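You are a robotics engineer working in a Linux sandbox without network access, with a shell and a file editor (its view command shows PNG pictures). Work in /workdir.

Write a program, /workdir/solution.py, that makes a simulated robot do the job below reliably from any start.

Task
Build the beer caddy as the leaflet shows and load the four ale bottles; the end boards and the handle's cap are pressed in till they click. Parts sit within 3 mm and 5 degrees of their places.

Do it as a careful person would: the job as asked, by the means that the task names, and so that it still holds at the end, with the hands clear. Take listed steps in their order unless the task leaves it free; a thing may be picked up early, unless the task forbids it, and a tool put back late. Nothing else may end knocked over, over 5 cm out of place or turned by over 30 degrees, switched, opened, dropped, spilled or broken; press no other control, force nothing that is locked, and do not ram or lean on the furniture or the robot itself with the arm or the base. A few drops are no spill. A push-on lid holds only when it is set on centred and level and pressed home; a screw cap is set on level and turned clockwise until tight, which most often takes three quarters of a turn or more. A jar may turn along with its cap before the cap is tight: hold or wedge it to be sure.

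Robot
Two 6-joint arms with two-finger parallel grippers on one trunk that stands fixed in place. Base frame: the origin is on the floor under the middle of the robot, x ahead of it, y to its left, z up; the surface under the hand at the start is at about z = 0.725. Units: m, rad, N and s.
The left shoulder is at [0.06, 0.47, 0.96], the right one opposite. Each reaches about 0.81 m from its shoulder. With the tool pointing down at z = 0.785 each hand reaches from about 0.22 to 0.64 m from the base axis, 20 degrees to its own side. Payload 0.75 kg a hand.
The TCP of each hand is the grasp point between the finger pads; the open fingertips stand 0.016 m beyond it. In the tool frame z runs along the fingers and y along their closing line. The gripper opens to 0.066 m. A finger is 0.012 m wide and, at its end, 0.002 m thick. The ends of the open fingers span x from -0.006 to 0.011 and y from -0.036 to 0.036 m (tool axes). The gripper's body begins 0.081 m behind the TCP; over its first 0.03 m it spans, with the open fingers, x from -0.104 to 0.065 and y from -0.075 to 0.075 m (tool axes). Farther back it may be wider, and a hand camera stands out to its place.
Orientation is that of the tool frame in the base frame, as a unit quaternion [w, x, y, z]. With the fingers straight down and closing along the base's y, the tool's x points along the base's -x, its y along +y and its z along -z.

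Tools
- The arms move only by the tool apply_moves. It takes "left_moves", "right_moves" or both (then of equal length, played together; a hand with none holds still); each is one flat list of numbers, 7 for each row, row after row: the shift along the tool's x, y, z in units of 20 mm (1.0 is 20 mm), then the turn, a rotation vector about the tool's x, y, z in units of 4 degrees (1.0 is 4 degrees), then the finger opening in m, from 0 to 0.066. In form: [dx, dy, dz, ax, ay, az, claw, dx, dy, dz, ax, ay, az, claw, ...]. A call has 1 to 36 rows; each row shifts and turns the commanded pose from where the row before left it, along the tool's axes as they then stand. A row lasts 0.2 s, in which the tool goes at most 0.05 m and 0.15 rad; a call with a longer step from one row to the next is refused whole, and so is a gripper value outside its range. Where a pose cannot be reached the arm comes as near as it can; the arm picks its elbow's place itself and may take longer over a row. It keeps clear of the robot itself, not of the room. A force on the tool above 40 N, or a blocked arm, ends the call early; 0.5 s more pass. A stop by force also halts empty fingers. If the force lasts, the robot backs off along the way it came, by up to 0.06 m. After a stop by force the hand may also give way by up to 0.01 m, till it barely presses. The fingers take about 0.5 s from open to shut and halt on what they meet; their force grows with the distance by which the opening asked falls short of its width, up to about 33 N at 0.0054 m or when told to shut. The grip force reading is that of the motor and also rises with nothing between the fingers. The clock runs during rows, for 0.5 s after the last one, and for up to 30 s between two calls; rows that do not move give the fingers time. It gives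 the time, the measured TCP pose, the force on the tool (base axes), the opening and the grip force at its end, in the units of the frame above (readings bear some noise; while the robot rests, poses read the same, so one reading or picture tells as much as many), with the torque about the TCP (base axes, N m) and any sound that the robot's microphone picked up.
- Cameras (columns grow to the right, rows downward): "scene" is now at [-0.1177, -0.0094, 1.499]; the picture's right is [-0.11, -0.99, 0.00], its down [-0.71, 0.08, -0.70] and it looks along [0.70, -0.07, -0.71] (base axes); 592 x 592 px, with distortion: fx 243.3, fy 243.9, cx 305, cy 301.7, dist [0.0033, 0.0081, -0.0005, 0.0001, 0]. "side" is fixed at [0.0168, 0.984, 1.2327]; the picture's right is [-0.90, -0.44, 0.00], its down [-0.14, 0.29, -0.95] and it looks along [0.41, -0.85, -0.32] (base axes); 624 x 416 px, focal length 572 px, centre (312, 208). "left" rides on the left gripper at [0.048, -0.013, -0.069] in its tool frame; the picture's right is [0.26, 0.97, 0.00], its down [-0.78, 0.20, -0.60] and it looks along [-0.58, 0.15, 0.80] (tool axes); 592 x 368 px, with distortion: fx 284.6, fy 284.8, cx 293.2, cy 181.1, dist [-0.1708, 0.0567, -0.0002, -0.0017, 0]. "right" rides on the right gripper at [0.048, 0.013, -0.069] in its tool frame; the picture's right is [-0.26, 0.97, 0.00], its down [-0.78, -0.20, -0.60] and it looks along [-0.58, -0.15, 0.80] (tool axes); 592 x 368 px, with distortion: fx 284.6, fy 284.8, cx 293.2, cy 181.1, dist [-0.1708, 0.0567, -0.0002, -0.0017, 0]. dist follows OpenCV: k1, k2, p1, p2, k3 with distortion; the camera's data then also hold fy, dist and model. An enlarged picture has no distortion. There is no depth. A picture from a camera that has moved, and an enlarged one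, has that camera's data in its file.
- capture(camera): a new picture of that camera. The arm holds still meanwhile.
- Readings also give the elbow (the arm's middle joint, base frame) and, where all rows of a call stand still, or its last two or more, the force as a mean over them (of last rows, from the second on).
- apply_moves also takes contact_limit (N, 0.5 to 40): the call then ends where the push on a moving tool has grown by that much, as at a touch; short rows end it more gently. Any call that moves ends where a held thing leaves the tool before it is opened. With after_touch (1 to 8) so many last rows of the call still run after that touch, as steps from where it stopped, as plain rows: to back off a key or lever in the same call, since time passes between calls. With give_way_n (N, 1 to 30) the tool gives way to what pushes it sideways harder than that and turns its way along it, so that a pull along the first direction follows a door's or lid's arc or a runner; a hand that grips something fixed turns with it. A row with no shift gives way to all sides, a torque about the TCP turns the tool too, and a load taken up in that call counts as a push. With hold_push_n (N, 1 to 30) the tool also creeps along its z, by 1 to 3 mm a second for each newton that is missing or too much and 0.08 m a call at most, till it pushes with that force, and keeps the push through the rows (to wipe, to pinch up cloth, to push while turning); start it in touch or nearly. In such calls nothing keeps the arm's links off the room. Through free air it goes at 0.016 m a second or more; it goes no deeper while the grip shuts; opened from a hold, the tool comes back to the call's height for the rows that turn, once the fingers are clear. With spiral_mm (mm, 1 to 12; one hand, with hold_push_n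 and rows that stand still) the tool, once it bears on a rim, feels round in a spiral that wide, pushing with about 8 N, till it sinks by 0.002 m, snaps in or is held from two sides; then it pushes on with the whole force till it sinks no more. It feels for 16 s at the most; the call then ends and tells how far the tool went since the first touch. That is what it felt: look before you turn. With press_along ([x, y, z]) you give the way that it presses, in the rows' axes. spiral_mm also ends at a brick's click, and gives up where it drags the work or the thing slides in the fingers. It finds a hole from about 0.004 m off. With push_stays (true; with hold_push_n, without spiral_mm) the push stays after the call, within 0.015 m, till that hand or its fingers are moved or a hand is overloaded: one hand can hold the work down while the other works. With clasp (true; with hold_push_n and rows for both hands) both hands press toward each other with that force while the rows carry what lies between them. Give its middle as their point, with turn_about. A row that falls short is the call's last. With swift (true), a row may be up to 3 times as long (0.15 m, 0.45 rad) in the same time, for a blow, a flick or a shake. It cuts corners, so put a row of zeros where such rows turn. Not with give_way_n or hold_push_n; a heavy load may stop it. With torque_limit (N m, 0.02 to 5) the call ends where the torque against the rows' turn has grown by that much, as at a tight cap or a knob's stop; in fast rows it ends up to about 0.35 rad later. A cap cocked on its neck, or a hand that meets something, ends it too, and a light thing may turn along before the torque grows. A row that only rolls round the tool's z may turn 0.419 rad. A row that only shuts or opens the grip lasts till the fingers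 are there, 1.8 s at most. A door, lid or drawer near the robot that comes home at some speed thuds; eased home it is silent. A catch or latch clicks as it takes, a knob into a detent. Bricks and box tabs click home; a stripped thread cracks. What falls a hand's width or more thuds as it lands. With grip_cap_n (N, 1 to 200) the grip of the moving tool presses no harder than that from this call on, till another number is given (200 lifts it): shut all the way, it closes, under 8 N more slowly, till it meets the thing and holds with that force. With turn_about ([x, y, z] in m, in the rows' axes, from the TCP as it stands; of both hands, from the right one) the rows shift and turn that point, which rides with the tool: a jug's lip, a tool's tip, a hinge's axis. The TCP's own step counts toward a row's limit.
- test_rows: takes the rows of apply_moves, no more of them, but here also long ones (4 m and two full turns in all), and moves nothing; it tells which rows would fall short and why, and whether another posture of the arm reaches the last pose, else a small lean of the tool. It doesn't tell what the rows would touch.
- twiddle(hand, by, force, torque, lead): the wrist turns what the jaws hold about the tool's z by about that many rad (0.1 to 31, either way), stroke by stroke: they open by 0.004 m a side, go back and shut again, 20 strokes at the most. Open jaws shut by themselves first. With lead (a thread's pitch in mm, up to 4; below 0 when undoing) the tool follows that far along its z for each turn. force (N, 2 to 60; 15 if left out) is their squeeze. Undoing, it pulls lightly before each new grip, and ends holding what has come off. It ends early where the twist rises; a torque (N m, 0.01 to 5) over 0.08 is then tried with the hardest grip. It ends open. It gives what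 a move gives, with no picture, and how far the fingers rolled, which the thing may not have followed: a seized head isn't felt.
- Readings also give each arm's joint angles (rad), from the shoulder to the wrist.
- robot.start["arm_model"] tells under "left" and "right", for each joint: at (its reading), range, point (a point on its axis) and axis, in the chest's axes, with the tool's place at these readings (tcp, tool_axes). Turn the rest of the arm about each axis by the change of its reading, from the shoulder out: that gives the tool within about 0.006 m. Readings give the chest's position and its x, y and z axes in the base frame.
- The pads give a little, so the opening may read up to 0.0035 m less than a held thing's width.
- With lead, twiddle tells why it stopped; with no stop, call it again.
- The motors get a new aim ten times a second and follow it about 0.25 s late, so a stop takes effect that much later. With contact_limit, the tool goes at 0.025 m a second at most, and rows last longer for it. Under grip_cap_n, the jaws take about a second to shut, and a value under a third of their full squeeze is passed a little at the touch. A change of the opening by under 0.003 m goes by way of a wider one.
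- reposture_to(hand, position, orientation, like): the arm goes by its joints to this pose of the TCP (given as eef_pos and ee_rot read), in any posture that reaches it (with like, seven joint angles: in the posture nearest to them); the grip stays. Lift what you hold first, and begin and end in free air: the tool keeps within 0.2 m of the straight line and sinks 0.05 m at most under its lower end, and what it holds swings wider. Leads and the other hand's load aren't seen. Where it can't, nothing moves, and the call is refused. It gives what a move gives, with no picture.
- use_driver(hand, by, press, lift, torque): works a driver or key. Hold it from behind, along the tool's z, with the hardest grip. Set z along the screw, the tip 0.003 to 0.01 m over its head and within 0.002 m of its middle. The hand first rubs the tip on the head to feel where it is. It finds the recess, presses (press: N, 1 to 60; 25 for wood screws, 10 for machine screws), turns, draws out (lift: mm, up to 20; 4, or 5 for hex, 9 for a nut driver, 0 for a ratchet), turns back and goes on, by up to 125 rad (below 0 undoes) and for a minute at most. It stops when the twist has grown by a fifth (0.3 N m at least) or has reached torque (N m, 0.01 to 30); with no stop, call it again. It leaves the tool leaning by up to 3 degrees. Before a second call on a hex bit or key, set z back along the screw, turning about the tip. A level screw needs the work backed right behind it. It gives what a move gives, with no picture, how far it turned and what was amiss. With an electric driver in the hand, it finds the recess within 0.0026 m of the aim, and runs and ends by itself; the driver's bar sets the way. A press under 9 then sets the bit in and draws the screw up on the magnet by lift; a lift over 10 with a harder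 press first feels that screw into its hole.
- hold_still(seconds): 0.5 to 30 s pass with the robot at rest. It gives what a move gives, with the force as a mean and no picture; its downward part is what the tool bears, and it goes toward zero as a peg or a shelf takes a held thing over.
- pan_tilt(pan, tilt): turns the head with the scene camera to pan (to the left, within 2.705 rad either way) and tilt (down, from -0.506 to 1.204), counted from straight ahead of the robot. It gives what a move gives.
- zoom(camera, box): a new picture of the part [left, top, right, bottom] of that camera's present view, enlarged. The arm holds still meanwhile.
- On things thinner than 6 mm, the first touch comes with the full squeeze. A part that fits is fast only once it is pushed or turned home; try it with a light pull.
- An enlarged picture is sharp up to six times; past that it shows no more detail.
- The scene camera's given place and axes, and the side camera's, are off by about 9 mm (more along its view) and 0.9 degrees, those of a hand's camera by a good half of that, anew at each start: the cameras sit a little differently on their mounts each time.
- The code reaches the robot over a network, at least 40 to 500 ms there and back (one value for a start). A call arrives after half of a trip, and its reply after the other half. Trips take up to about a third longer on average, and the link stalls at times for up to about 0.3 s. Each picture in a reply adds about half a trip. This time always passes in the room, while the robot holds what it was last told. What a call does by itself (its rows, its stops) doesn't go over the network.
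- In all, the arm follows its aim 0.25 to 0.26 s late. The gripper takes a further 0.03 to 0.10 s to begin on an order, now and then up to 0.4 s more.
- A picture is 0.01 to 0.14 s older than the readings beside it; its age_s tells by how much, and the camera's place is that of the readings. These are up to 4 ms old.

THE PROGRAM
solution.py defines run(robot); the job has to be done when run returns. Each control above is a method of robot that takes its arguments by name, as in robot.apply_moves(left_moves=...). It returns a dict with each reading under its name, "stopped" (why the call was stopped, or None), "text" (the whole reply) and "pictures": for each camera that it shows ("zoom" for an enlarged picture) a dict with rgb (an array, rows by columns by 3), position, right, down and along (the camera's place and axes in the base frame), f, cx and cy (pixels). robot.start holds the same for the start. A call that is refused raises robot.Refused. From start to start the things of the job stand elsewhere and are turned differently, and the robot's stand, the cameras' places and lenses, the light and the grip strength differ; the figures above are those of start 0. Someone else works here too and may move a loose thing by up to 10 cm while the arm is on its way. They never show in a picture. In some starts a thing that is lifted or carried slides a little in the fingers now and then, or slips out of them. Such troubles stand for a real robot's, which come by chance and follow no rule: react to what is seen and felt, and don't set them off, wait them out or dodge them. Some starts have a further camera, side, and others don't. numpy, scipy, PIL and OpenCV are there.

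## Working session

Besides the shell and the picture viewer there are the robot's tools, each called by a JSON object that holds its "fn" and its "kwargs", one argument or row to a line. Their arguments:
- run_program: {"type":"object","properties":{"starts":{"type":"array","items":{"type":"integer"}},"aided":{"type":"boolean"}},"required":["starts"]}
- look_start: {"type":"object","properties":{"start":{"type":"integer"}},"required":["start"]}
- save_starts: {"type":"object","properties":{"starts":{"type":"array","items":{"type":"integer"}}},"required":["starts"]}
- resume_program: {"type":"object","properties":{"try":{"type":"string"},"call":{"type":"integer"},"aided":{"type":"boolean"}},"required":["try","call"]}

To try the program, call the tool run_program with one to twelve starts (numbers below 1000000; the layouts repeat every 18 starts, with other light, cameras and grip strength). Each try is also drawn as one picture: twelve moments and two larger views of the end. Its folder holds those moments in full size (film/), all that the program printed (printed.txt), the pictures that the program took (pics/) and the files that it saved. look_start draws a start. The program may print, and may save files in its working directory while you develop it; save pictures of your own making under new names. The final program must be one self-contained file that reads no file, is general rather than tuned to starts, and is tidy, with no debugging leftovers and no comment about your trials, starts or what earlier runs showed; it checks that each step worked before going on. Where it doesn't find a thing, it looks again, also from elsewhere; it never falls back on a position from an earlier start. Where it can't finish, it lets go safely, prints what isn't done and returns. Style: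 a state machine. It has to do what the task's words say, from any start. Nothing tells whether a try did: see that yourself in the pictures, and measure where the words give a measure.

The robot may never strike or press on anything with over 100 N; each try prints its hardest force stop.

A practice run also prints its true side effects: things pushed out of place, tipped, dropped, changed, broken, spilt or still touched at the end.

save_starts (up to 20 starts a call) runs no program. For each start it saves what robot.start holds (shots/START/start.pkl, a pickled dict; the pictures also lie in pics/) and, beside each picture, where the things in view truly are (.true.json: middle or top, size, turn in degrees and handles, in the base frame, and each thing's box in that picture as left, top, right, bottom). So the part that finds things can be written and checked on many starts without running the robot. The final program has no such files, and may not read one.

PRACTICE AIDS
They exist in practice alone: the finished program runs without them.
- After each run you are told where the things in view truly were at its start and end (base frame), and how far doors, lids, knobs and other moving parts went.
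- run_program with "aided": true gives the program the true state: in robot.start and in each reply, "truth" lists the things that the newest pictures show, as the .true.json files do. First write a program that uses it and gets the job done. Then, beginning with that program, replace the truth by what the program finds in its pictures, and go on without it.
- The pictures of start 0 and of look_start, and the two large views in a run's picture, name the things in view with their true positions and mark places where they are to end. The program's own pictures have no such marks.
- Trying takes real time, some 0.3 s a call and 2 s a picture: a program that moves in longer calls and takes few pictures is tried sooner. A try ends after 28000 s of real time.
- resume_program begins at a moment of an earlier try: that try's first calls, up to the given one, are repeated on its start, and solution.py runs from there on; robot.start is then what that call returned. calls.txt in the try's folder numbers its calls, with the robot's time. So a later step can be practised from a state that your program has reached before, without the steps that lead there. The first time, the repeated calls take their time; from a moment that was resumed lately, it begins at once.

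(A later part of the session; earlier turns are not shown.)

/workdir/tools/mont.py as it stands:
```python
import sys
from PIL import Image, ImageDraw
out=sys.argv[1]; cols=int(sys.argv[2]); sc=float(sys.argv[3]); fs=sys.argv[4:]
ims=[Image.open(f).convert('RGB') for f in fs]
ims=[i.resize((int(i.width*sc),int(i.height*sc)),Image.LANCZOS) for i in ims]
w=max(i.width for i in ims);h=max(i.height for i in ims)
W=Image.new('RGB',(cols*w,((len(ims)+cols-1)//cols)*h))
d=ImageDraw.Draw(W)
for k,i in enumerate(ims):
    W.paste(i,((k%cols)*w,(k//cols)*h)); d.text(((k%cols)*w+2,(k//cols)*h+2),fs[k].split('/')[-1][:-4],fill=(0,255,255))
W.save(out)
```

View /workdir/pics/m.png

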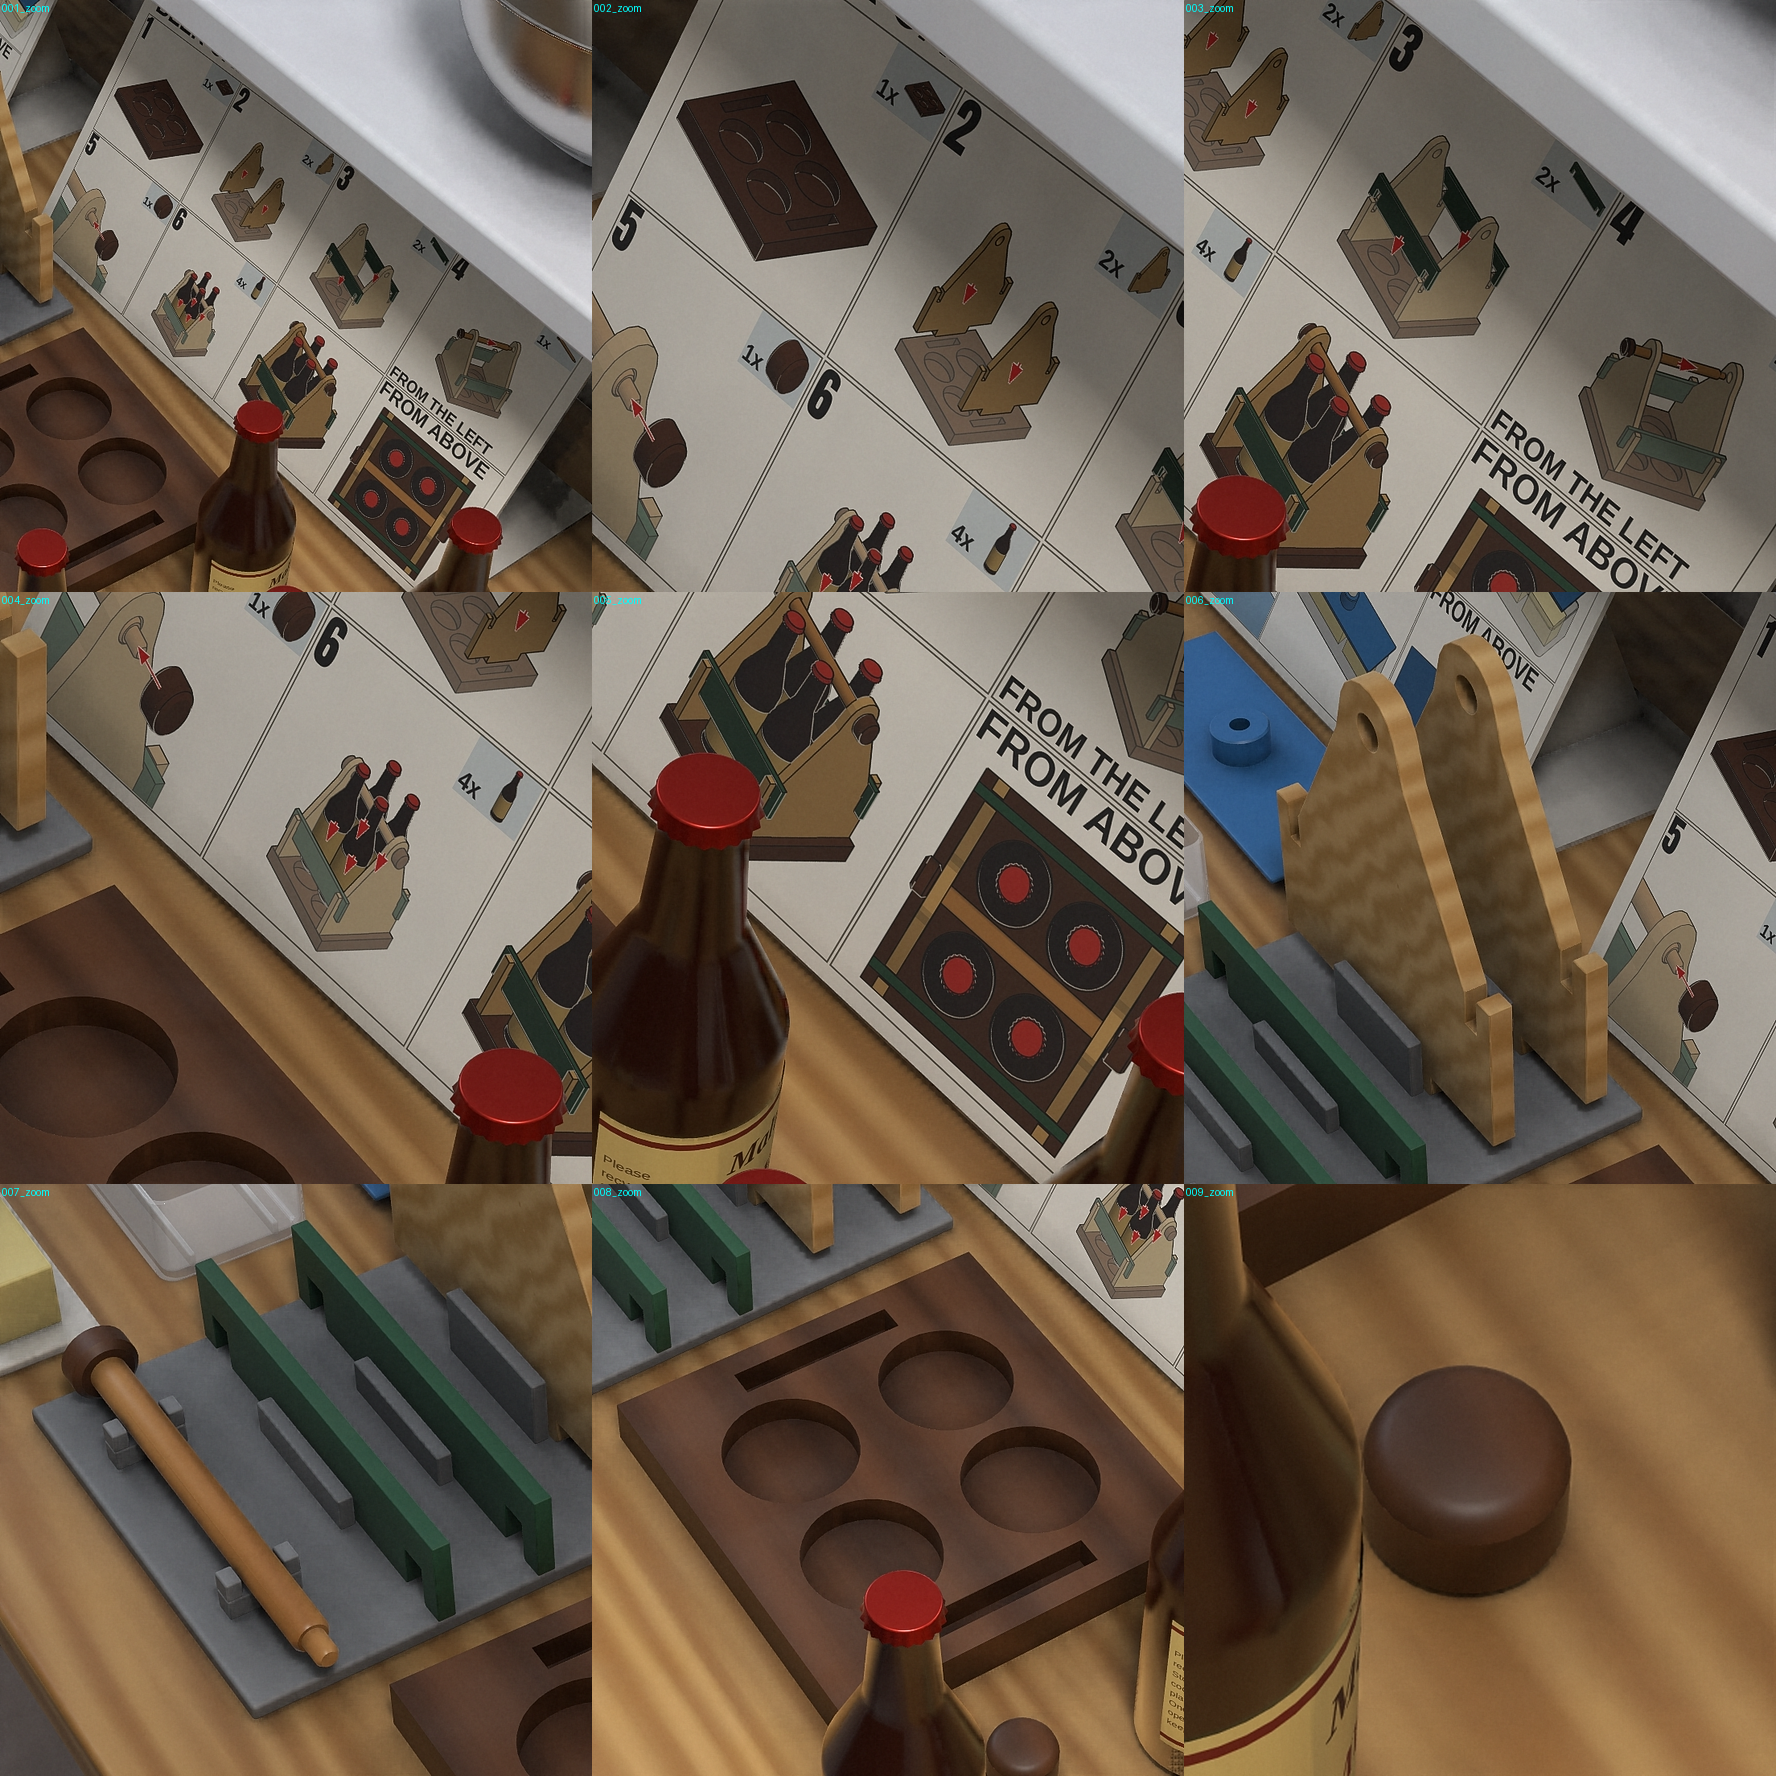

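```bash
cd /workdir; cat > solution.py <<'EOF'
import time, os, numpy as np
def run(robot):
    print(os.getcwd(), os.cpu_count())
    t=time.time()
    r=robot.apply_moves(left_moves=[0,0,0,0,0,0,0.066])
    print(r["text"], list(r["pictures"]), list(r), time.time()-t)
    def go(row,n=1,**k):
        t=time.time()
        r=robot.apply_moves(left_moves=list(row)*n,**k)
        print(row,n,r['time_s'],r['left_eef_pos'],r['left_ee_rot'],r['left_joint angles'],r['left_ft_force'],r['stopped'],'%.1f'%(time.time()-t))
        return r
    for i in range(2): go([0,0,0,0,0,0,0.066])
    go([-1,0,0,0,0,0,0.066],4)
    for i in range(2): go([0,0,0,0,0,0,0.066])
    for ax in range(3):
        for s in (1,-1):
            for i in range(6):
                row=[0,0,0,0,0,0,0.066]; row[ax]=0.05*s
                go(row)
    print(robot.test_rows(left_moves=[-30,0,0,0,0,0,0.066]))
    print(robot.hold_still(seconds=1)['text'])
    t=time.time();r=robot.capture(camera='left');print(r['text'],list(r),time.time()-t)
    t=time.time();r=robot.zoom(camera='left',box=[0,0,592,368]);print(r['text'],list(r),time.time()-t,{k:(v if k!='rgb' else v.shape) for k,v in r['pictures']['zoom'].items()})
    t=time.time();r=robot.zoom(camera='left',box=[100,50,300,250]);print(r['text'],list(r),time.time()-t,{k:(v if k!='rgb' else v.shape) for k,v in r['pictures']['zoom'].items()})
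    t=time.time();r=robot.zoom(camera='left',box=[0,0,296,184]);print(r['text'],list(r),time.time()-t,{k:(v if k!='rgb' else v.shape) for k,v in r['pictures']['zoom'].items()})
EOF
```

```text
(no output)
```

{"fn": "run_program", "kwargs": {
  "starts": [7]
}}

```text
start 7: the program ran to its end; ended at 35 s after 48 calls; force stops 0; side effects: none; picture: runs/004_start7/film.png
truly, at the start (base frame, m): caddy base middle [0.513, -0.034, 0.736], turned -91.0 degrees; caddy slat middle [0.458, 0.198, 0.753], turned -89.0 degrees; caddy slat middle [0.503, 0.198, 0.753], turned -89.0 degrees; caddy handle middle [0.403, 0.191, 0.751], turned 1.0 degrees; ale bottle middle [0.391, -0.219, 0.828], turned 72.0 degrees; ale bottle middle [0.479, -0.319, 0.828], turned -75.0 degrees; ale bottle middle [0.549, -0.206, 0.828], turned 41.0 degrees; ale bottle middle [0.599, -0.333, 0.828], turned -80.0 degrees; caddy end board middle [0.55, 0.199, 0.837], turned 1.0 degrees; caddy end board middle [0.6, 0.2, 0.837], turned 1.0 degrees; handle end cap middle [0.472, -0.182, 0.734], turned 79.0 degrees; salt mill base middle [0.55, -0.645, 0.766], turned -90.0 degrees; mill drawer middle [0.428, -0.52, 0.746], turned -90.0 degrees; mill hopper middle [0.44, -0.425, 0.752], turned -90.0 degrees; burr ring middle [0.565, -0.525, 0.735], turned -90.0 degrees; parts rack middle [0.498, 0.198, 0.745], turned -89.0 degrees
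truly, at the end (base frame, m): caddy base middle [0.513, -0.034, 0.736], turned -91.0 degrees; caddy slat middle [0.458, 0.198, 0.753], turned -89.0 degrees; caddy slat middle [0.503, 0.198, 0.753], turned -89.0 degrees; caddy handle middle [0.403, 0.191, 0.751], turned 1.0 degrees; ale bottle middle [0.391, -0.219, 0.828], turned 72.0 degrees; ale bottle middle [0.479, -0.319, 0.828], turned -75.0 degrees; ale bottle middle [0.549, -0.206, 0.828], turned 41.0 degrees; ale bottle middle [0.599, -0.333, 0.828], turned -80.0 degrees; caddy end board middle [0.55, 0.199, 0.837], turned 1.0 degrees; caddy end board middle [0.6, 0.2, 0.837], turned 1.0 degrees; handle end cap middle [0.472, -0.182, 0.734], turned 79.0 degrees; salt mill base middle [0.55, -0.645, 0.766], turned -90.0 degrees; mill drawer middle [0.428, -0.52, 0.746], turned -90.0 degrees; parts rack middle [0.498, 0.198, 0.745], turned -89.0 degrees; mill hopper middle [0.44, -0.425, 0.752], turned -90.0 degrees; burr ring middle [0.565, -0.525, 0.735], turned -90.0 degrees
2, 1.0, 0.01] [0.894, 0.394, 0.0, 0.991, 0.0, 1.784, 0.888] [-1.4, 2.5, -1.5] None 1.7
{'stopped': None, 'text': 'left hand would fall short: row 1 (row 1: the arm is stretched; short by 0.519 m and 0.0 rad; no clear posture reaches the last pose from here)', 'left hand would fall short': 'row 1 (row 1: the arm is stretched; short by 0.519 m and 0.0 rad; no clear posture reaches the last pose from here)', 'pictures': {}}
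time_s: 34.3
left_eef_pos: [0.3485, 0.1116, 1.0699]
left_ee_rot: [-0.008, 0.002, 1.0, 0.01]
left_ft_force: [-2.1, 2.2, -1.8]
left_mean force: [-2.15, 2.72, -1.5]
left_wrist_torque: [-0.04, -0.01, -0.03]
left_gripper_width: 0.0659
left_grasp_force: 0.1
left_joint angles: [0.894, 0.394, 0.0, 0.991, 0.0, 1.784, 0.888]
left_elbow: [0.1672, 0.3371, 1.2139]
right_eef_pos: [0.3044, -0.736, 0.9816]
right_ee_rot: [-0.011, 0.001, 1.0, 0.01]
right_ft_force: [-0.7, -0.7, -0.8]
right_mean force: [0.08, -0.08, 0.25]
right_wrist_torque: [0.03, -0.01, 0.01]
right_gripper_width: 0.0659
right_grasp_force: 0.0
right_joint angles: [-0.826, 0.056, 0.0, 1.766, -0.003, 1.347, -0.824]
right_elbow: [0.112, -0.5259, 1.256]
chest position: [0.0001, -0.0001, 0.9599]
chest axes: [[1.0, 0.0, 0.0], [0.0, 1.0, 0.0], [0.0, 0.0, 1.0]]
taken ['stopped', 'text', 'taken', 'pictures'] 1.1703367233276367
0.87 times; it has an f, cx and cy of its own ['stopped', 'text', '0.87 times; it has an f, cx and cy of its own', 'pictures'] 0.797332763671875 {'position': array([0.3015, 0.0977, 1.1407]), 'right': array([-0.2515,  0.9676,  0.0242]), 'down': array([0.7857, 0.1896, 0.5889]), 'along': array([ 0.5651,  0.1671, -0.8079]), 'f': 248.1, 'cx': 290.9, 'cy': 183.6, 'age_s': 0.134, 'rgb': (373, 592, 3)}
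1.69 times; it has an f, cx and cy of its own ['stopped', 'text', '1.69 times; it has an f, cx and cy of its own', 'pictures'] 0.7225286960601807 {'position': array([0.3015, 0.0977, 1.1407]), 'right': array([-0.2515,  0.9676,  0.0242]), 'down': array([0.7857, 0.1896, 0.5889]), 'along': array([ 0.5651,  0.1671, -0.8079]), 'f': 481.8, 'cx': 471.1, 'cy': 246.2, 'age_s': 0.124, 'rgb': (373, 592, 3)}
1.76 times; it has an f, cx and cy of its own ['stopped', 'text', '1.76 times; it has an f, cx and cy of its own', 'pictures'] 0.7231597900390625 {'position': array([0.3015, 0.0977, 1.1407]), 'right': array([-0.2515,  0.9676,  0.0242]), 'down': array([0.7857, 0.1896, 0.5889]), 'along': array([ 0.5651,  0.1671, -0.8079]), 'f': 499.5, 'cx': 586.3, 'cy': 363.2, 'age_s': 0.124, 'rgb': (373, 592, 3)}
```

```bash
cd /workdir; head -64 runs/004_start7/printed.txt | cut -c1-330; ls runs/004_start7/pics | head -20; df -h /workdir
```

```text
/workdir/runs/004_start7 2
time_s: 0.8
left_eef_pos: [0.2677, 0.1103, 1.0709]
left_ee_rot: [-0.005, 0.002, 1.0, 0.01]
left_ft_force: [0.0, 0.6, -0.8]
left_mean force: [-0.04, 0.11, -0.09]
left_wrist_torque: [-0.02, -0.03, -0.02]
left_gripper_width: 0.0659
left_grasp_force: 0.3
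left_joint angles: [1.047, 0.211, 0.0, 1.26, 0.0, 1.693, 1.042]
left_elbow: [0.1208, 0.365, 1.2408]
right_eef_pos: [0.3044, -0.7362, 0.9817]
right_ee_rot: [-0.011, 0.001, 1.0, 0.01]
right_ft_force: [-0.3, -0.7, -0.2]
right_mean force: [0.02, -0.01, -0.25]
right_wrist_torque: [-0.04, -0.03, 0.0]
right_gripper_width: 0.0659
right_grasp_force: 0.0
right_joint angles: [-0.827, 0.056, 0.0, 1.766, -0.003, 1.347, -0.824]
right_elbow: [0.112, -0.5259, 1.256]
left joints allow a turn about the tool's z of: [4.014, -1.92]
chest position: [0.0001, -0.0001, 0.9599]
chest axes: [[1.0, 0.0, 0.0], [0.0, 1.0, 0.0], [0.0, 0.0, 1.0]] [] ['stopped', 'text', 'time_s', 'left_eef_pos', 'left_ee_rot', 'left_ft_force', 'left_mean force', 'left_wrist_torque', 'left_gripper_width', 'left_grasp_force', 'left_joint angles', 'left_elbow', 'right_eef_pos', 'right_ee_rot', 'right_ft_force', 'right_mean force
[0, 0, 0, 0, 0, 0, 0.066] 1 1.5 [0.2677, 0.1103, 1.0709] [-0.005, 0.002, 1.0, 0.01] [1.047, 0.211, 0.0, 1.26, 0.0, 1.693, 1.042] [0.4, 0.6, 0.3] None 1.0
[0, 0, 0, 0, 0, 0, 0.066] 1 2.3 [0.2677, 0.1103, 1.0709] [-0.005, 0.002, 1.0, 0.01] [1.047, 0.211, 0.0, 1.26, 0.0, 1.693, 1.042] [-0.2, 0.5, -0.4] None 0.9
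[-1, 0, 0, 0, 0, 0, 0.066] 4 3.7 [0.3456, 0.1115, 1.0704] [-0.008, 0.0, 1.0, 0.01] [0.899, 0.387, 0.0, 0.998, 0.0, 1.78, 0.897] [-2.3, 3.4, -2.2] None 1.7
[0, 0, 0, 0, 0, 0, 0.066] 1 4.4 [0.3458, 0.1113, 1.0706] [-0.008, 0.0, 1.0, 0.01] [0.899, 0.389, 0.0, 0.997, 0.0, 1.782, 0.897] [-2.6, 3.0, -0.8] None 0.8
[0, 0, 0, 0, 0, 0, 0.066] 1 5.2 [0.3458, 0.1113, 1.0707] [-0.008, 0.0, 1.0, 0.01] [0.899, 0.389, 0.0, 0.995, 0.0, 1.782, 0.897] [-1.8, 1.7, -2.2] None 0.8
[0.05, 0, 0, 0, 0, 0, 0.066] 1 6.0 [0.346, 0.1109, 1.0709] [-0.008, 0.0, 1.0, 0.01] [0.899, 0.393, 0.0, 0.991, 0.0, 1.785, 0.897] [-3.5, 3.1, -1.2] None 2.0
[0.05, 0, 0, 0, 0, 0, 0.066] 1 6.7 [0.346, 0.1109, 1.071] [-0.008, 0.0, 1.0, 0.01] [0.899, 0.393, 0.0, 0.99, 0.0, 1.785, 0.897] [-1.7, 2.0, -1.5] None 0.9
[0.05, 0, 0, 0, 0, 0, 0.066] 1 7.5 [0.346, 0.1109, 1.071] [-0.008, 0.0, 1.0, 0.01] [0.899, 0.393, 0.0, 0.99, 0.0, 1.785, 0.897] [0.2, 0.8, -0.4] None 1.0
[0.05, 0, 0, 0, 0, 0, 0.066] 1 8.2 [0.3466, 0.1101, 1.0704] [-0.007, 0.0, 1.0, 0.009] [0.899, 0.393, 0.0, 0.991, 0.0, 1.78, 0.897] [0.4, -1.6, 1.3] None 0.9
[0.05, 0, 0, 0, 0, 0, 0.066] 1 9.0 [0.3456, 0.1102, 1.0688] [-0.008, 0.001, 1.0, 0.011] [0.901, 0.393, 0.0, 0.998, 0.0, 1.778, 0.897] [1.2, -2.8, 2.5] None 0.9
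[0.05, 0, 0, 0, 0, 0, 0.066] 1 9.8 [0.345, 0.1099, 1.0683] [-0.009, 0.002, 1.0, 0.011] [0.901, 0.393, 0.0, 1.0, 0.0, 1.778, 0.897] [2.0, -1.7, 1.0] None 0.8
[-0.05, 0, 0, 0, 0, 0, 0.066] 1 10.5 [0.3446, 0.11, 1.0675] [-0.009, 0.002, 1.0, 0.011] [0.902, 0.393, 0.0, 1.002, 0.0, 1.777, 0.897] [0.9, -1.1, 0.9] None 0.9
[-0.05, 0, 0, 0, 0, 0, 0.066] 1 11.3 [0.3446, 0.11, 1.0676] [-0.009, 0.002, 1.0, 0.011] [0.902, 0.391, 0.0, 1.002, 0.0, 1.777, 0.897] [-0.1, 0.2, -0.2] None 1.9
[-0.05, 0, 0, 0, 0, 0, 0.066] 1 12.1 [0.3444, 0.1102, 1.0677] [-0.01, 0.002, 1.0, 0.012] [0.902, 0.391, 0.0, 1.002, 0.0, 1.778, 0.897] [-0.7, 0.9, -1.5] None 1.0
[-0.05, 0, 0, 0, 0, 0, 0.066] 1 12.8 [0.3444, 0.1101, 1.0678] [-0.009, 0.002, 1.0, 0.012] [0.902, 0.391, 0.0, 1.002, 0.0, 1.778, 0.897] [-2.2, 1.5, -0.8] None 1.0
[-0.05, 0, 0, 0, 0, 0, 0.066] 1 13.6 [0.3447, 0.1098, 1.0686] [-0.009, 0.002, 1.0, 0.011] [0.902, 0.393, 0.0, 0.998, 0.0, 1.78, 0.897] [-1.8, 2.1, -1.8] None 0.9
[-0.05, 0, 0, 0, 0, 0, 0.066] 1 14.4 [0.3452, 0.1096, 1.0707] [-0.008, 0.002, 1.0, 0.01] [0.902, 0.394, 0.0, 0.99, 0.0, 1.785, 0.897] [-2.4, 1.0, -2.0] None 1.0
[0, 0.05, 0, 0, 0, 0, 0.066] 1 15.1 [0.3458, 0.1099, 1.0706] [-0.008, 0.002, 1.0, 0.01] [0.901, 0.394, 0.0, 0.99, 0.0, 1.785, 0.895] [-2.0, 1.2, -1.8] None 1.0
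[0, 0.05, 0, 0, 0, 0, 0.066] 1 15.9 [0.3468, 0.1106, 1.0706] [-0.008, 0.002, 1.0, 0.01] [0.897, 0.394, 0.0, 0.99, 0.0, 1.785, 0.894] [0.5, -0.7, 0.2] None 0.8
[0, 0.05, 0, 0, 0, 0, 0.066] 1 16.6 [0.3471, 0.1107, 1.0702] [-0.007, 0.002, 1.0, 0.01] [0.895, 0.394, 0.0, 0.99, 0.0, 1.782, 0.892] [0.5, -2.1, 1.5] None 1.8
[0, 0.05, 0, 0, 0, 0, 0.066] 1 17.4 [0.3477, 0.1111, 1.0683] [-0.008, 0.002, 1.0, 0.011] [0.895, 0.394, 0.0, 0.997, 0.0, 1.778, 0.892] [1.8, -1.5, 2.3] None 0.9
[0, 0.05, 0, 0, 0, 0, 0.066] 1 18.2 [0.3479, 0.1114, 1.0678] [-0.009, 0.002, 1.0, 0.011] [0.895, 0.393, 0.0, 0.998, 0.0, 1.778, 0.89] [2.1, -2.0, 0.7] None 1.0
[0, 0.05, 0, 0, 0, 0, 0.066] 1 18.9 [0.3481, 0.113, 1.0659] [-0.01, 0.002, 1.0, 0.013] [0.892, 0.393, 0.0, 1.005, 0.0, 1.777, 0.888] [1.4, -4.0, 0.6] None 1.0
[0, -0.05, 0, 0, 0, 0, 0.066] 1 19.7 [0.3483, 0.1128, 1.0659] [-0.01, 0.002, 1.0, 0.013] [0.892, 0.393, 0.0, 1.005, 0.0, 1.775, 0.888] [2.6, -2.2, 1.2] None 0.9
[0, -0.05, 0, 0, 0, 0, 0.066] 1 20.5 [0.3483, 0.1129, 1.0659] [-0.01, 0.002, 1.0, 0.013] [0.892, 0.393, 0.0, 1.005, 0.0, 1.775, 0.888] [0.5, 0.5, 0.0] None 1.1
[0, -0.05, 0, 0, 0, 0, 0.066] 1 21.2 [0.3482, 0.113, 1.0661] [-0.01, 0.002, 1.0, 0.013] [0.892, 0.393, 0.0, 1.005, 0.0, 1.777, 0.888] [-1.0, 1.4, -0.8] None 1.0
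[0, -0.05, 0, 0, 0, 0, 0.066] 1 22.0 [0.3483, 0.1128, 1.0677] [-0.01, 0.002, 1.0, 0.012] [0.892, 0.393, 0.0, 1.0, 0.0, 1.78, 0.888] [-1.8, 1.8, -1.6] None 1.8
[0, -0.05, 0, 0, 0, 0, 0.066] 1 22.8 [0.3484, 0.1126, 1.0681] [-0.009, 0.002, 1.0, 0.012] [0.892, 0.393, 0.0, 0.998, 0.0, 1.78, 0.888] [-2.0, 2.5, -1.3] None 0.9
[0, -0.05, 0, 0, 0, 0, 0.066] 1 23.5 [0.3483, 0.1124, 1.069] [-0.009, 0.002, 1.0, 0.012] [0.892, 0.393, 0.0, 0.997, 0.0, 1.782, 0.888] [-1.9, 2.4, -2.0] None 0.8
[0, 0, 0.05, 0, 0, 0, 0.066] 1 24.3 [0.3483, 0.1122, 1.0694] [-0.008, 0.002, 1.0, 0.011] [0.894, 0.393, 0.0, 0.995, 0.0, 1.782, 0.888] [-0.8, 1.7, -1.1] None 0.9
[0, 0, 0.05, 0, 0, 0, 0.066] 1 25.1 [0.3485, 0.1119, 1.0694] [-0.008, 0.002, 1.0, 0.01] [0.894, 0.393, 0.0, 0.993, 0.0, 1.78, 0.888] [-0.6, 2.1, -0.3] None 0.9
[0, 0, 0.05, 0, 0, 0, 0.066] 1 25.8 [0.3489, 0.1115, 1.0694] [-0.006, 0.002, 1.0, 0.009] [0.894, 0.393, 0.0, 0.993, 0.0, 1.777, 0.888] [-0.1, 2.2, -0.4] None 0.9
[0, 0, 0.05, 0, 0, 0, 0.066] 1 26.6 [0.3494, 0.1106, 1.0693] [-0.005, 0.002, 1.0, 0.007] [0.894, 0.393, 0.0, 0.993, 0.0, 1.772, 0.888] [1.0, -1.1, 0.4] None 0.9
[0, 0, 0.05, 0, 0, 0, 0.066] 1 27.4 [0.3495, 0.1106, 1.0677] [-0.005, 0.002, 1.0, 0.007] [0.894, 0.393, 0.0, 1.0, 0.0, 1.766, 0.888] [1.8, -0.5, 1.0] None 1.8
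[0, 0, 0.05, 0, 0, 0, 0.066] 1 28.1 [0.3495, 0.1104, 1.0664] [-0.005, 0.002, 1.0, 0.008] [0.894, 0.393, 0.0, 1.004, 0.0, 1.765, 0.888] [0.5, -1.5, 1.6] None 0.7
[0, 0, -0.05, 0, 0, 0, 0.066] 1 28.9 [0.3495, 0.1104, 1.0663] [-0.006, 0.002, 1.0, 0.008] [0.894, 0.394, 0.0, 1.004, 0.0, 1.765, 0.888] [-0.2, -0.3, 0.0] None 0.9
[0, 0, -0.05, 0, 0, 0, 0.066] 1 29.7 [0.3491, 0.1109, 1.0663] [-0.007, 0.002, 1.0, 0.009] [0.894, 0.394, 0.0, 1.004, 0.0, 1.768, 0.888] [-0.3, 1.3, -0.5] None 0.8
[0, 0, -0.05, 0, 0, 0, 0.066] 1 30.4 [0.3485, 0.1117, 1.0666] [-0.008, 0.002, 1.0, 0.01] [0.894, 0.394, 0.0, 1.002, 0.0, 1.772, 0.888] [-2.5, 2.3, -2.0] None 0.6
[0, 0, -0.05, 0, 0, 0, 0.066] 1 31.2 [0.3485, 0.1114, 1.0678] [-0.008, 0.002, 1.0, 0.01] [0.894, 0.394, 0.0, 0.998, 0.0, 1.777, 0.888] [-2.1, 3.0, -1.5] None 0.6
[0, 0, -0.05, 0, 0, 0, 0.066] 1 32.0 [0.3482, 0.112, 1.069] [-0.008, 0.002, 1.0, 0.01] [0.894, 0.394, 0.0, 0.995, 0.0, 1.78, 0.888] [-2.2, 3.0, -1.8] None 0.7
[0, 0, -0.05, 0, 0, 0, 0.066] 1 32.7 [0.3485, 0.1118, 1.0697] [-0.008, 0.002, 1.0, 0.01] [0.894, 0.394, 0.0, 0.991, 0.0, 1.784, 0.888] [-1.4, 2.5, -1.5] None 1.7
000_left.json
000_left.png
000_right.json
000_right.png
000_scene.json
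000_scene.png
000_side.json
000_side.png
051_left.json
051_left.png
052_zoom.json
052_zoom.png
053_zoom.json
053_zoom.png
054_zoom.json
054_zoom.png
Filesystem      Size  Used Avail Use% Mounted on
/dev/vda        252G  1.5G   80G   2% /
```

```bash
cd /workdir; mkdir -p dev; cat > dev/kin0.py <<'EOF'
import numpy as np, pickle, cv2
from scipy.spatial.transform import Rotation as Rot
def rot(v): return cv2.Rodrigues(np.asarray(v,float))[0]
def rotvec(R): return Rot.from_matrix(R).as_rotvec()
def pose(R=None,p=(0,0,0)):
    T=np.eye(4); T[:3,3]=p
    if R is not None: T[:3,:3]=R
    return T
def inv(T): return pose(T[:3,:3].T,-T[:3,:3].T@T[:3,3])
def read_pose(r,s):
    w,x,y,z=r[s+'_ee_rot']; return pose(Rot.from_quat([x,y,z,w]).as_matrix(),r[s+'_eef_pos'])
def read_q(r,s): return np.delete(np.array(r[s+'_joint angles']),2)
def cam_pose(p):
    R=np.array([p['right'],p['down'],p['along']]).T
    u,_,vt=np.linalg.svd(R); return pose(u@vt,p['position'])
DOWN=np.diag([-1.,1,-1])
class Kin:
    def __init__(s,start,side):
        m=start['arm_model'][side]; k=[0,1,3,4,5,6]
        C=np.array(start['chest position'])
        s.at=np.array(m['at'])[k]; s.rng=np.array(m['range'])[k]
        s.pt=np.array(m['point'])[k]+C; s.ax=np.array(m['axis'])[k]; s.ax/=np.linalg.norm(s.ax,axis=1)[:,None]
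        R=np.array(m['tool_axes']).T; u,_,vt=np.linalg.svd(R)
        s.T0=pose(u@vt,np.array(m['tcp'])+C)
    def fk(s,q,full=False):
        T=np.eye(4); A=[];P=[]
        for j in range(6):
            A.append(T[:3,:3]@s.ax[j]); P.append(T[:3,:3]@s.pt[j]+T[:3,3])
            R=rot(s.ax[j]*(q[j]-s.at[j])); T=T@pose(R,s.pt[j]-R@s.pt[j])
        T=T@s.T0
        if not full: return T
        A=np.array(A);P=np.array(P)
        return T,np.vstack([np.cross(A,T[:3,3]-P).T,A.T]),A,P
    def ik(s,T,q):
        q=np.array(q,float)
        for i in range(60):
            F,J,_,_=s.fk(q,True)
            e=np.r_[T[:3,3]-F[:3,3],rotvec(T[:3,:3]@F[:3,:3].T)]
            if np.abs(e).max()<1e-6: return q
            d=np.linalg.solve(J.T@J+1e-6*np.eye(6),J.T@e); q+=d*min(1,0.4/np.abs(d).max())
        return None
class Rec:
    def __init__(s,robot): s.r=robot; s.start=robot.start; s.Refused=robot.Refused; s.f=open('log.pkl','wb'); pickle.dump(('start',{},robot.start),s.f)
    def __getattr__(s,n):
        def f(**k):
            r=getattr(s.r,n)(**k); pickle.dump((n,k,r),s.f); s.f.flush(); return r
        return f
    def note(s,n,k): pickle.dump((n,k,None),s.f); s.f.flush()
def load(p):
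    o=[]
    with open(p,'rb') as f:
        while True:
            try: o.append(pickle.load(f))
            except EOFError: return o
class Arm:
    def __init__(s,robot,side):
        s.robot=robot; s.side=side; s.cmd=read_pose(robot.start,side); s.claw=0.066; s.kin=Kin(robot.start,side); s.last=robot.start
        if side in robot.start['pictures']: s.cam=inv(s.cmd)@cam_pose(robot.start['pictures'][side])
    def rows(s,Ts,step=0.04,turn=0.13):
        out=[]; T=s.cmd
        for G in Ts:
            d=G[:3,3]-T[:3,3]; w=rotvec(T[:3,:3].T@G[:3,:3]); n=max(1,int(np.ceil(max(np.linalg.norm(d)/step,np.linalg.norm(w)/turn))))
            for i in range(n):
                out.append(np.r_[T[:3,:3].T@d/n/0.02,w/n/np.radians(4),s.claw]); T=pose(T[:3,:3]@rot(w/n),T[:3,3]+d/n)
        return out,T
    def go(s,*Ts,step=0.04,turn=0.13,wait=0,**k):
        rows,T=s.rows(Ts,step,turn); rows+=[np.r_[np.zeros(6),s.claw]]*wait
        for i in range(0,len(rows),36):
            r=s.robot.apply_moves(**{s.side+'_moves':[float(x) for x in np.ravel(rows[i:i+36])]},**k)
            if r['stopped']: print('STOP',r['stopped'])
        s.cmd=T; s.last=r; s.robot.note('cmd',{'side':s.side,'T':T}); return r
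def project(p,X):
    C=cam_pose(p); Y=(np.atleast_2d(X)-C[:3,3])@C[:3,:3]; x,y=Y[:,0]/Y[:,2],Y[:,1]/Y[:,2]
    if 'dist' in p:
        k1,k2,p1,p2,k3=p['dist']; r=x*x+y*y; g=1+r*(k1+r*(k2+r*k3))
        x,y=x*g+2*p1*x*y+p2*(r+2*x*x),y*g+p1*(r+2*y*y)+2*p2*x*y
    return np.c_[p['f']*x+p['cx'],p.get('fy',p['f'])*y+p['cy']]
def look(cam,eye,tgt,roll=0):
    z=np.array(tgt)-eye; z/=np.linalg.norm(z)
    yaw=np.arctan2(z[1],z[0])
    R0=rot([0,0,yaw])@DOWN@cam[:3,:3]
    a=np.cross(R0[:,2],z); R=rot(z*roll)@rot(a/np.linalg.norm(a)*np.arccos(R0[:,2]@z))@R0
    return pose(R,eye)@inv(cam)
EOF
cat > solution.py <<'EOF'
import sys; sys.path.insert(0,'/workdir/dev')
from kin0 import *
def run(robot):
    robot=Rec(robot)
    th={t['name']:t for t in robot.start['truth']}
    B=np.array(th['caddy base']['centre'])
    arms={s:Arm(robot,s) for s in ('left','right')}
    park={'left':pose(DOWN,[0.33,0.45,1.1]),'right':pose(DOWN,[0.33,-0.45,1.1])}
    for s in arms: arms[s].go(pose(DOWN,[*arms[s].cmd[:2,3],1.1]),park[s])
    rs=np.random.RandomState(1)
    for s,a in arms.items():
        sg=1 if s=='left' else -1
        n=0; plan=[]
        while n<22:
            eye=B+[rs.uniform(-0.3,0.03),sg*rs.uniform(-0.05,0.32),rs.uniform(0.33,0.46)]
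            T=look(a.cam,eye,B+[rs.uniform(-.1,.1),rs.uniform(-.12,.12),0],rs.uniform(-0.9,0.9))
            q=a.kin.ik(T,read_q(a.last,s))
            if q is None or T[2,3]<1.0 or T[2,2]>-0.6 or np.any(q<a.kin.rng[:,0]+0.2) or np.any(q>a.kin.rng[:,1]-0.2): continue
            n+=1; plan.append((T,q))
        q0=read_q(a.last,s)
        while plan:
            i=np.argmin([np.abs(p[1]-q0).max() for p in plan]); T,q0=plan.pop(i)
            r=a.go(T,wait=1)
            p=robot.capture(camera=s)['pictures'][s]
            uv=project(p,B+np.array([[x,y,0] for x in(-.14,.14) for y in(-.14,.14)]))
            lo=np.clip(uv.min(0),0,[592,368]);hi=np.clip(uv.max(0),0,[592,368])
            robot.zoom(camera=s,box=[int(v) for v in (*lo,*hi)])
        a.go(park[s])
    for c in ('scene','side'):
        if c not in robot.start['pictures']: continue
        p=robot.capture(camera=c)['pictures'][c]
        for cen,h in ((B,0.03),(B+[-0.03,0.235,0],0.21)):
            uv=project(p,cen+np.array([[x,y,z] for x in(-.14,.14) for y in(-.12,.12) for z in (0,h)]))
            wh=p['rgb'].shape[1::-1]
            lo=np.clip(uv.min(0),0,wh);hi=np.clip(uv.max(0),0,wh)
            robot.zoom(camera=c,box=[int(v) for v in (*lo,*hi)])
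EOF
```

```text
(no output)
```

{"fn": "run_program", "kwargs": {
  "starts": [7,13,14],
  "aided": true
}}

```text
start 7: the program ran to its end; ended at 94 s after 142 calls; force stops 0; side effects: none; picture: runs/005_start7/film.png
truly, at the start (base frame, m): caddy base middle [0.513, -0.034, 0.736], turned -91.0 degrees; caddy slat middle [0.458, 0.198, 0.753], turned -89.0 degrees; caddy slat middle [0.503, 0.198, 0.753], turned -89.0 degrees; caddy handle middle [0.403, 0.191, 0.751], turned 1.0 degrees; ale bottle middle [0.391, -0.219, 0.828], turned 72.0 degrees; ale bottle middle [0.479, -0.319, 0.828], turned -75.0 degrees; ale bottle middle [0.549, -0.206, 0.828], turned 41.0 degrees; ale bottle middle [0.599, -0.333, 0.828], turned -80.0 degrees; caddy end board middle [0.55, 0.199, 0.837], turned 1.0 degrees; caddy end board middle [0.6, 0.2, 0.837], turned 1.0 degrees; handle end cap middle [0.472, -0.182, 0.734], turned 79.0 degrees; salt mill base middle [0.55, -0.645, 0.766], turned -90.0 degrees; mill drawer middle [0.428, -0.52, 0.746], turned -90.0 degrees; mill hopper middle [0.44, -0.425, 0.752], turned -90.0 degrees; burr ring middle [0.565, -0.525, 0.735], turned -90.0 degrees; parts rack middle [0.498, 0.198, 0.745], turned -89.0 degrees
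truly, at the end (base frame, m): caddy base middle [0.513, -0.034, 0.736], turned -91.0 degrees; caddy slat middle [0.458, 0.198, 0.753], turned -89.0 degrees; caddy slat middle [0.503, 0.198, 0.753], turned -89.0 degrees; caddy handle middle [0.403, 0.191, 0.751], turned 1.0 degrees; ale bottle middle [0.391, -0.219, 0.828], turned 72.0 degrees; ale bottle middle [0.479, -0.319, 0.828], turned -75.0 degrees; ale bottle middle [0.549, -0.206, 0.828], turned 41.0 degrees; ale bottle middle [0.599, -0.333, 0.828], turned -80.0 degrees; caddy end board middle [0.55, 0.199, 0.837], turned 1.0 degrees; caddy end board middle [0.6, 0.2, 0.837], turned 1.0 degrees; handle end cap middle [0.472, -0.182, 0.734], turned 79.0 degrees; whole butter stick middle [0.39, 0.4, 0.747], turned -90.0 degrees; half butter stick middle [0.39, 0.522, 0.747], turned -90.0 degrees; butter board middle [0.39, 0.445, 0.728], turned -90.0 degrees; steel mixing bowl middle [0.8, -0.22, 1.112], turned 90.0 degrees; microwave dish middle [0.49, 0.445, 0.748], turned -90.0 degrees

start 13: the program ran to its end; ended at 107 s after 142 calls; force stops 0; side effects: none; picture: runs/005_start13/film.png
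truly, at the start (base frame, m): caddy base middle [0.483, -0.089, 0.736], turned -91.0 degrees; caddy slat middle [0.447, 0.15, 0.753], turned -90.0 degrees; caddy slat middle [0.492, 0.15, 0.753], turned -90.0 degrees; caddy handle middle [0.392, 0.145, 0.751], turned 0.0 degrees; ale bottle middle [0.46, -0.273, 0.828], turned -5.0 degrees; ale bottle middle [0.438, -0.362, 0.828], turned -123.0 degrees; ale bottle middle [0.564, -0.258, 0.828], turned -57.0 degrees; ale bottle middle [0.61, -0.396, 0.828], turned -89.0 degrees; caddy end board middle [0.539, 0.15, 0.837], turned 0.0 degrees; caddy end board middle [0.589, 0.15, 0.837], turned 0.0 degrees; handle end cap middle [0.341, -0.033, 0.734], turned -72.0 degrees; mill hopper middle [0.44, -0.475, 0.752], turned -90.0 degrees; mill spindle middle [0.565, -0.48, 0.791], turned -90.0 degrees; spindle rest middle [0.565, -0.48, 0.733], turned -90.0 degrees; steel mixing bowl middle [0.8, -0.27, 1.112], turned 90.0 degrees; mill drawer middle [0.428, -0.57, 0.746], turned -90.0 degrees
truly, at the end (base frame, m): caddy base middle [0.483, -0.089, 0.736], turned -91.0 degrees; caddy slat middle [0.447, 0.15, 0.753], turned -90.0 degrees; caddy slat middle [0.492, 0.15, 0.753], turned -90.0 degrees; caddy handle middle [0.392, 0.145, 0.751], turned 0.0 degrees; ale bottle middle [0.46, -0.273, 0.828], turned -5.0 degrees; ale bottle middle [0.438, -0.362, 0.828], turned -123.0 degrees; ale bottle middle [0.564, -0.258, 0.828], turned -57.0 degrees; ale bottle middle [0.61, -0.396, 0.828], turned -89.0 degrees; caddy end board middle [0.539, 0.15, 0.837], turned 0.0 degrees; caddy end board middle [0.589, 0.15, 0.837], turned 0.0 degrees; handle end cap middle [0.341, -0.033, 0.734], turned -72.0 degrees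; half butter stick middle [0.39, 0.472, 0.747], turned -90.0 degrees; mill hopper middle [0.44, -0.475, 0.752], turned -90.0 degrees; whole butter stick middle [0.39, 0.35, 0.747], turned -90.0 degrees; butter board middle [0.39, 0.395, 0.728], turned -90.0 degrees; vent plug middle [0.377, 0.59, 0.74], turned -90.0 degrees

start 14: the program ran to its end; ended at 129 s after 142 calls; force stops 0; side effects: none; picture: runs/005_start14/film.png
truly, at the start (base frame, m): caddy base middle [0.563, -0.087, 0.736], turned -92.0 degrees; caddy slat middle [0.479, 0.146, 0.753], turned -95.0 degrees; caddy slat middle [0.523, 0.142, 0.753], turned -95.0 degrees; caddy handle middle [0.423, 0.145, 0.751], turned -5.0 degrees; ale bottle middle [0.51, -0.246, 0.828], turned 161.0 degrees; ale bottle middle [0.445, -0.347, 0.828], turned 6.0 degrees; ale bottle middle [0.607, -0.264, 0.828], turned -73.0 degrees; ale bottle middle [0.637, -0.387, 0.828], turned 7.0 degrees; caddy end board middle [0.57, 0.138, 0.837], turned -5.0 degrees; caddy end board middle [0.62, 0.134, 0.837], turned -5.0 degrees; handle end cap middle [0.424, -0.042, 0.734], turned -113.0 degrees; parts rack middle [0.518, 0.142, 0.745], turned -95.0 degrees; whole butter stick middle [0.44, 0.35, 0.747], turned -90.0 degrees; butter board middle [0.44, 0.395, 0.728], turned -90.0 degrees; mill hopper middle [0.49, -0.475, 0.752], turned -90.0 degrees; microwave dish middle [0.54, 0.395, 0.748], turned -90.0 degrees
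truly, at the end (base frame, m): caddy base middle [0.563, -0.087, 0.736], turned -92.0 degrees; caddy slat middle [0.479, 0.146, 0.753], turned -95.0 degrees; caddy slat middle [0.523, 0.142, 0.753], turned -95.0 degrees; caddy handle middle [0.423, 0.145, 0.751], turned -5.0 degrees; ale bottle middle [0.51, -0.246, 0.828], turned 161.0 degrees; ale bottle middle [0.445, -0.347, 0.828], turned 6.0 degrees; ale bottle middle [0.607, -0.264, 0.828], turned -73.0 degrees; ale bottle middle [0.637, -0.387, 0.828], turned 7.0 degrees; caddy end board middle [0.57, 0.138, 0.837], turned -5.0 degrees; caddy end board middle [0.62, 0.134, 0.837], turned -5.0 degrees; handle end cap middle [0.424, -0.042, 0.734], turned -113.0 degrees; half butter stick middle [0.44, 0.472, 0.747], turned -90.0 degrees; whole butter stick middle [0.44, 0.35, 0.747], turned -90.0 degrees; mill hopper middle [0.49, -0.475, 0.752], turned -90.0 degrees; butter board middle [0.44, 0.395, 0.728], turned -90.0 degrees; vent plug middle [0.427, 0.59, 0.74], turned -90.0 degrees
```

```bash
cd /workdir; ls -la --time-style=full-iso runs/005_start*/log.pkl runs/005_start*/solution.py; python3 tools/mont.py pics/m.png 4 0.8 $(ls runs/005_start7/pics/*_left.png | sed -n '2~3p') $(ls runs/005_start7/pics/*_right.png | sed -n '2~3p')
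```

```text
-rw-r--r-- 1 agent agent 67026206 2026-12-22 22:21:51.278741276 +0000 runs/005_start13/log.pkl
-rw-r--r-- 1 agent agent     1862 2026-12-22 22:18:21.692628128 +0000 runs/005_start13/solution.py
-rw-r--r-- 1 agent agent 67026559 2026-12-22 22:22:09.530742046 +0000 runs/005_start14/log.pkl
-rw-r--r-- 1 agent agent     1862 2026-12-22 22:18:22.580086903 +0000 runs/005_start14/solution.py
-rw-r--r-- 1 agent agent 67027497 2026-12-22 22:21:35.762740621 +0000 runs/005_start7/log.pkl
-rw-r--r-- 1 agent agent     1862 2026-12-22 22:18:23.487242141 +0000 runs/005_start7/solution.py
```

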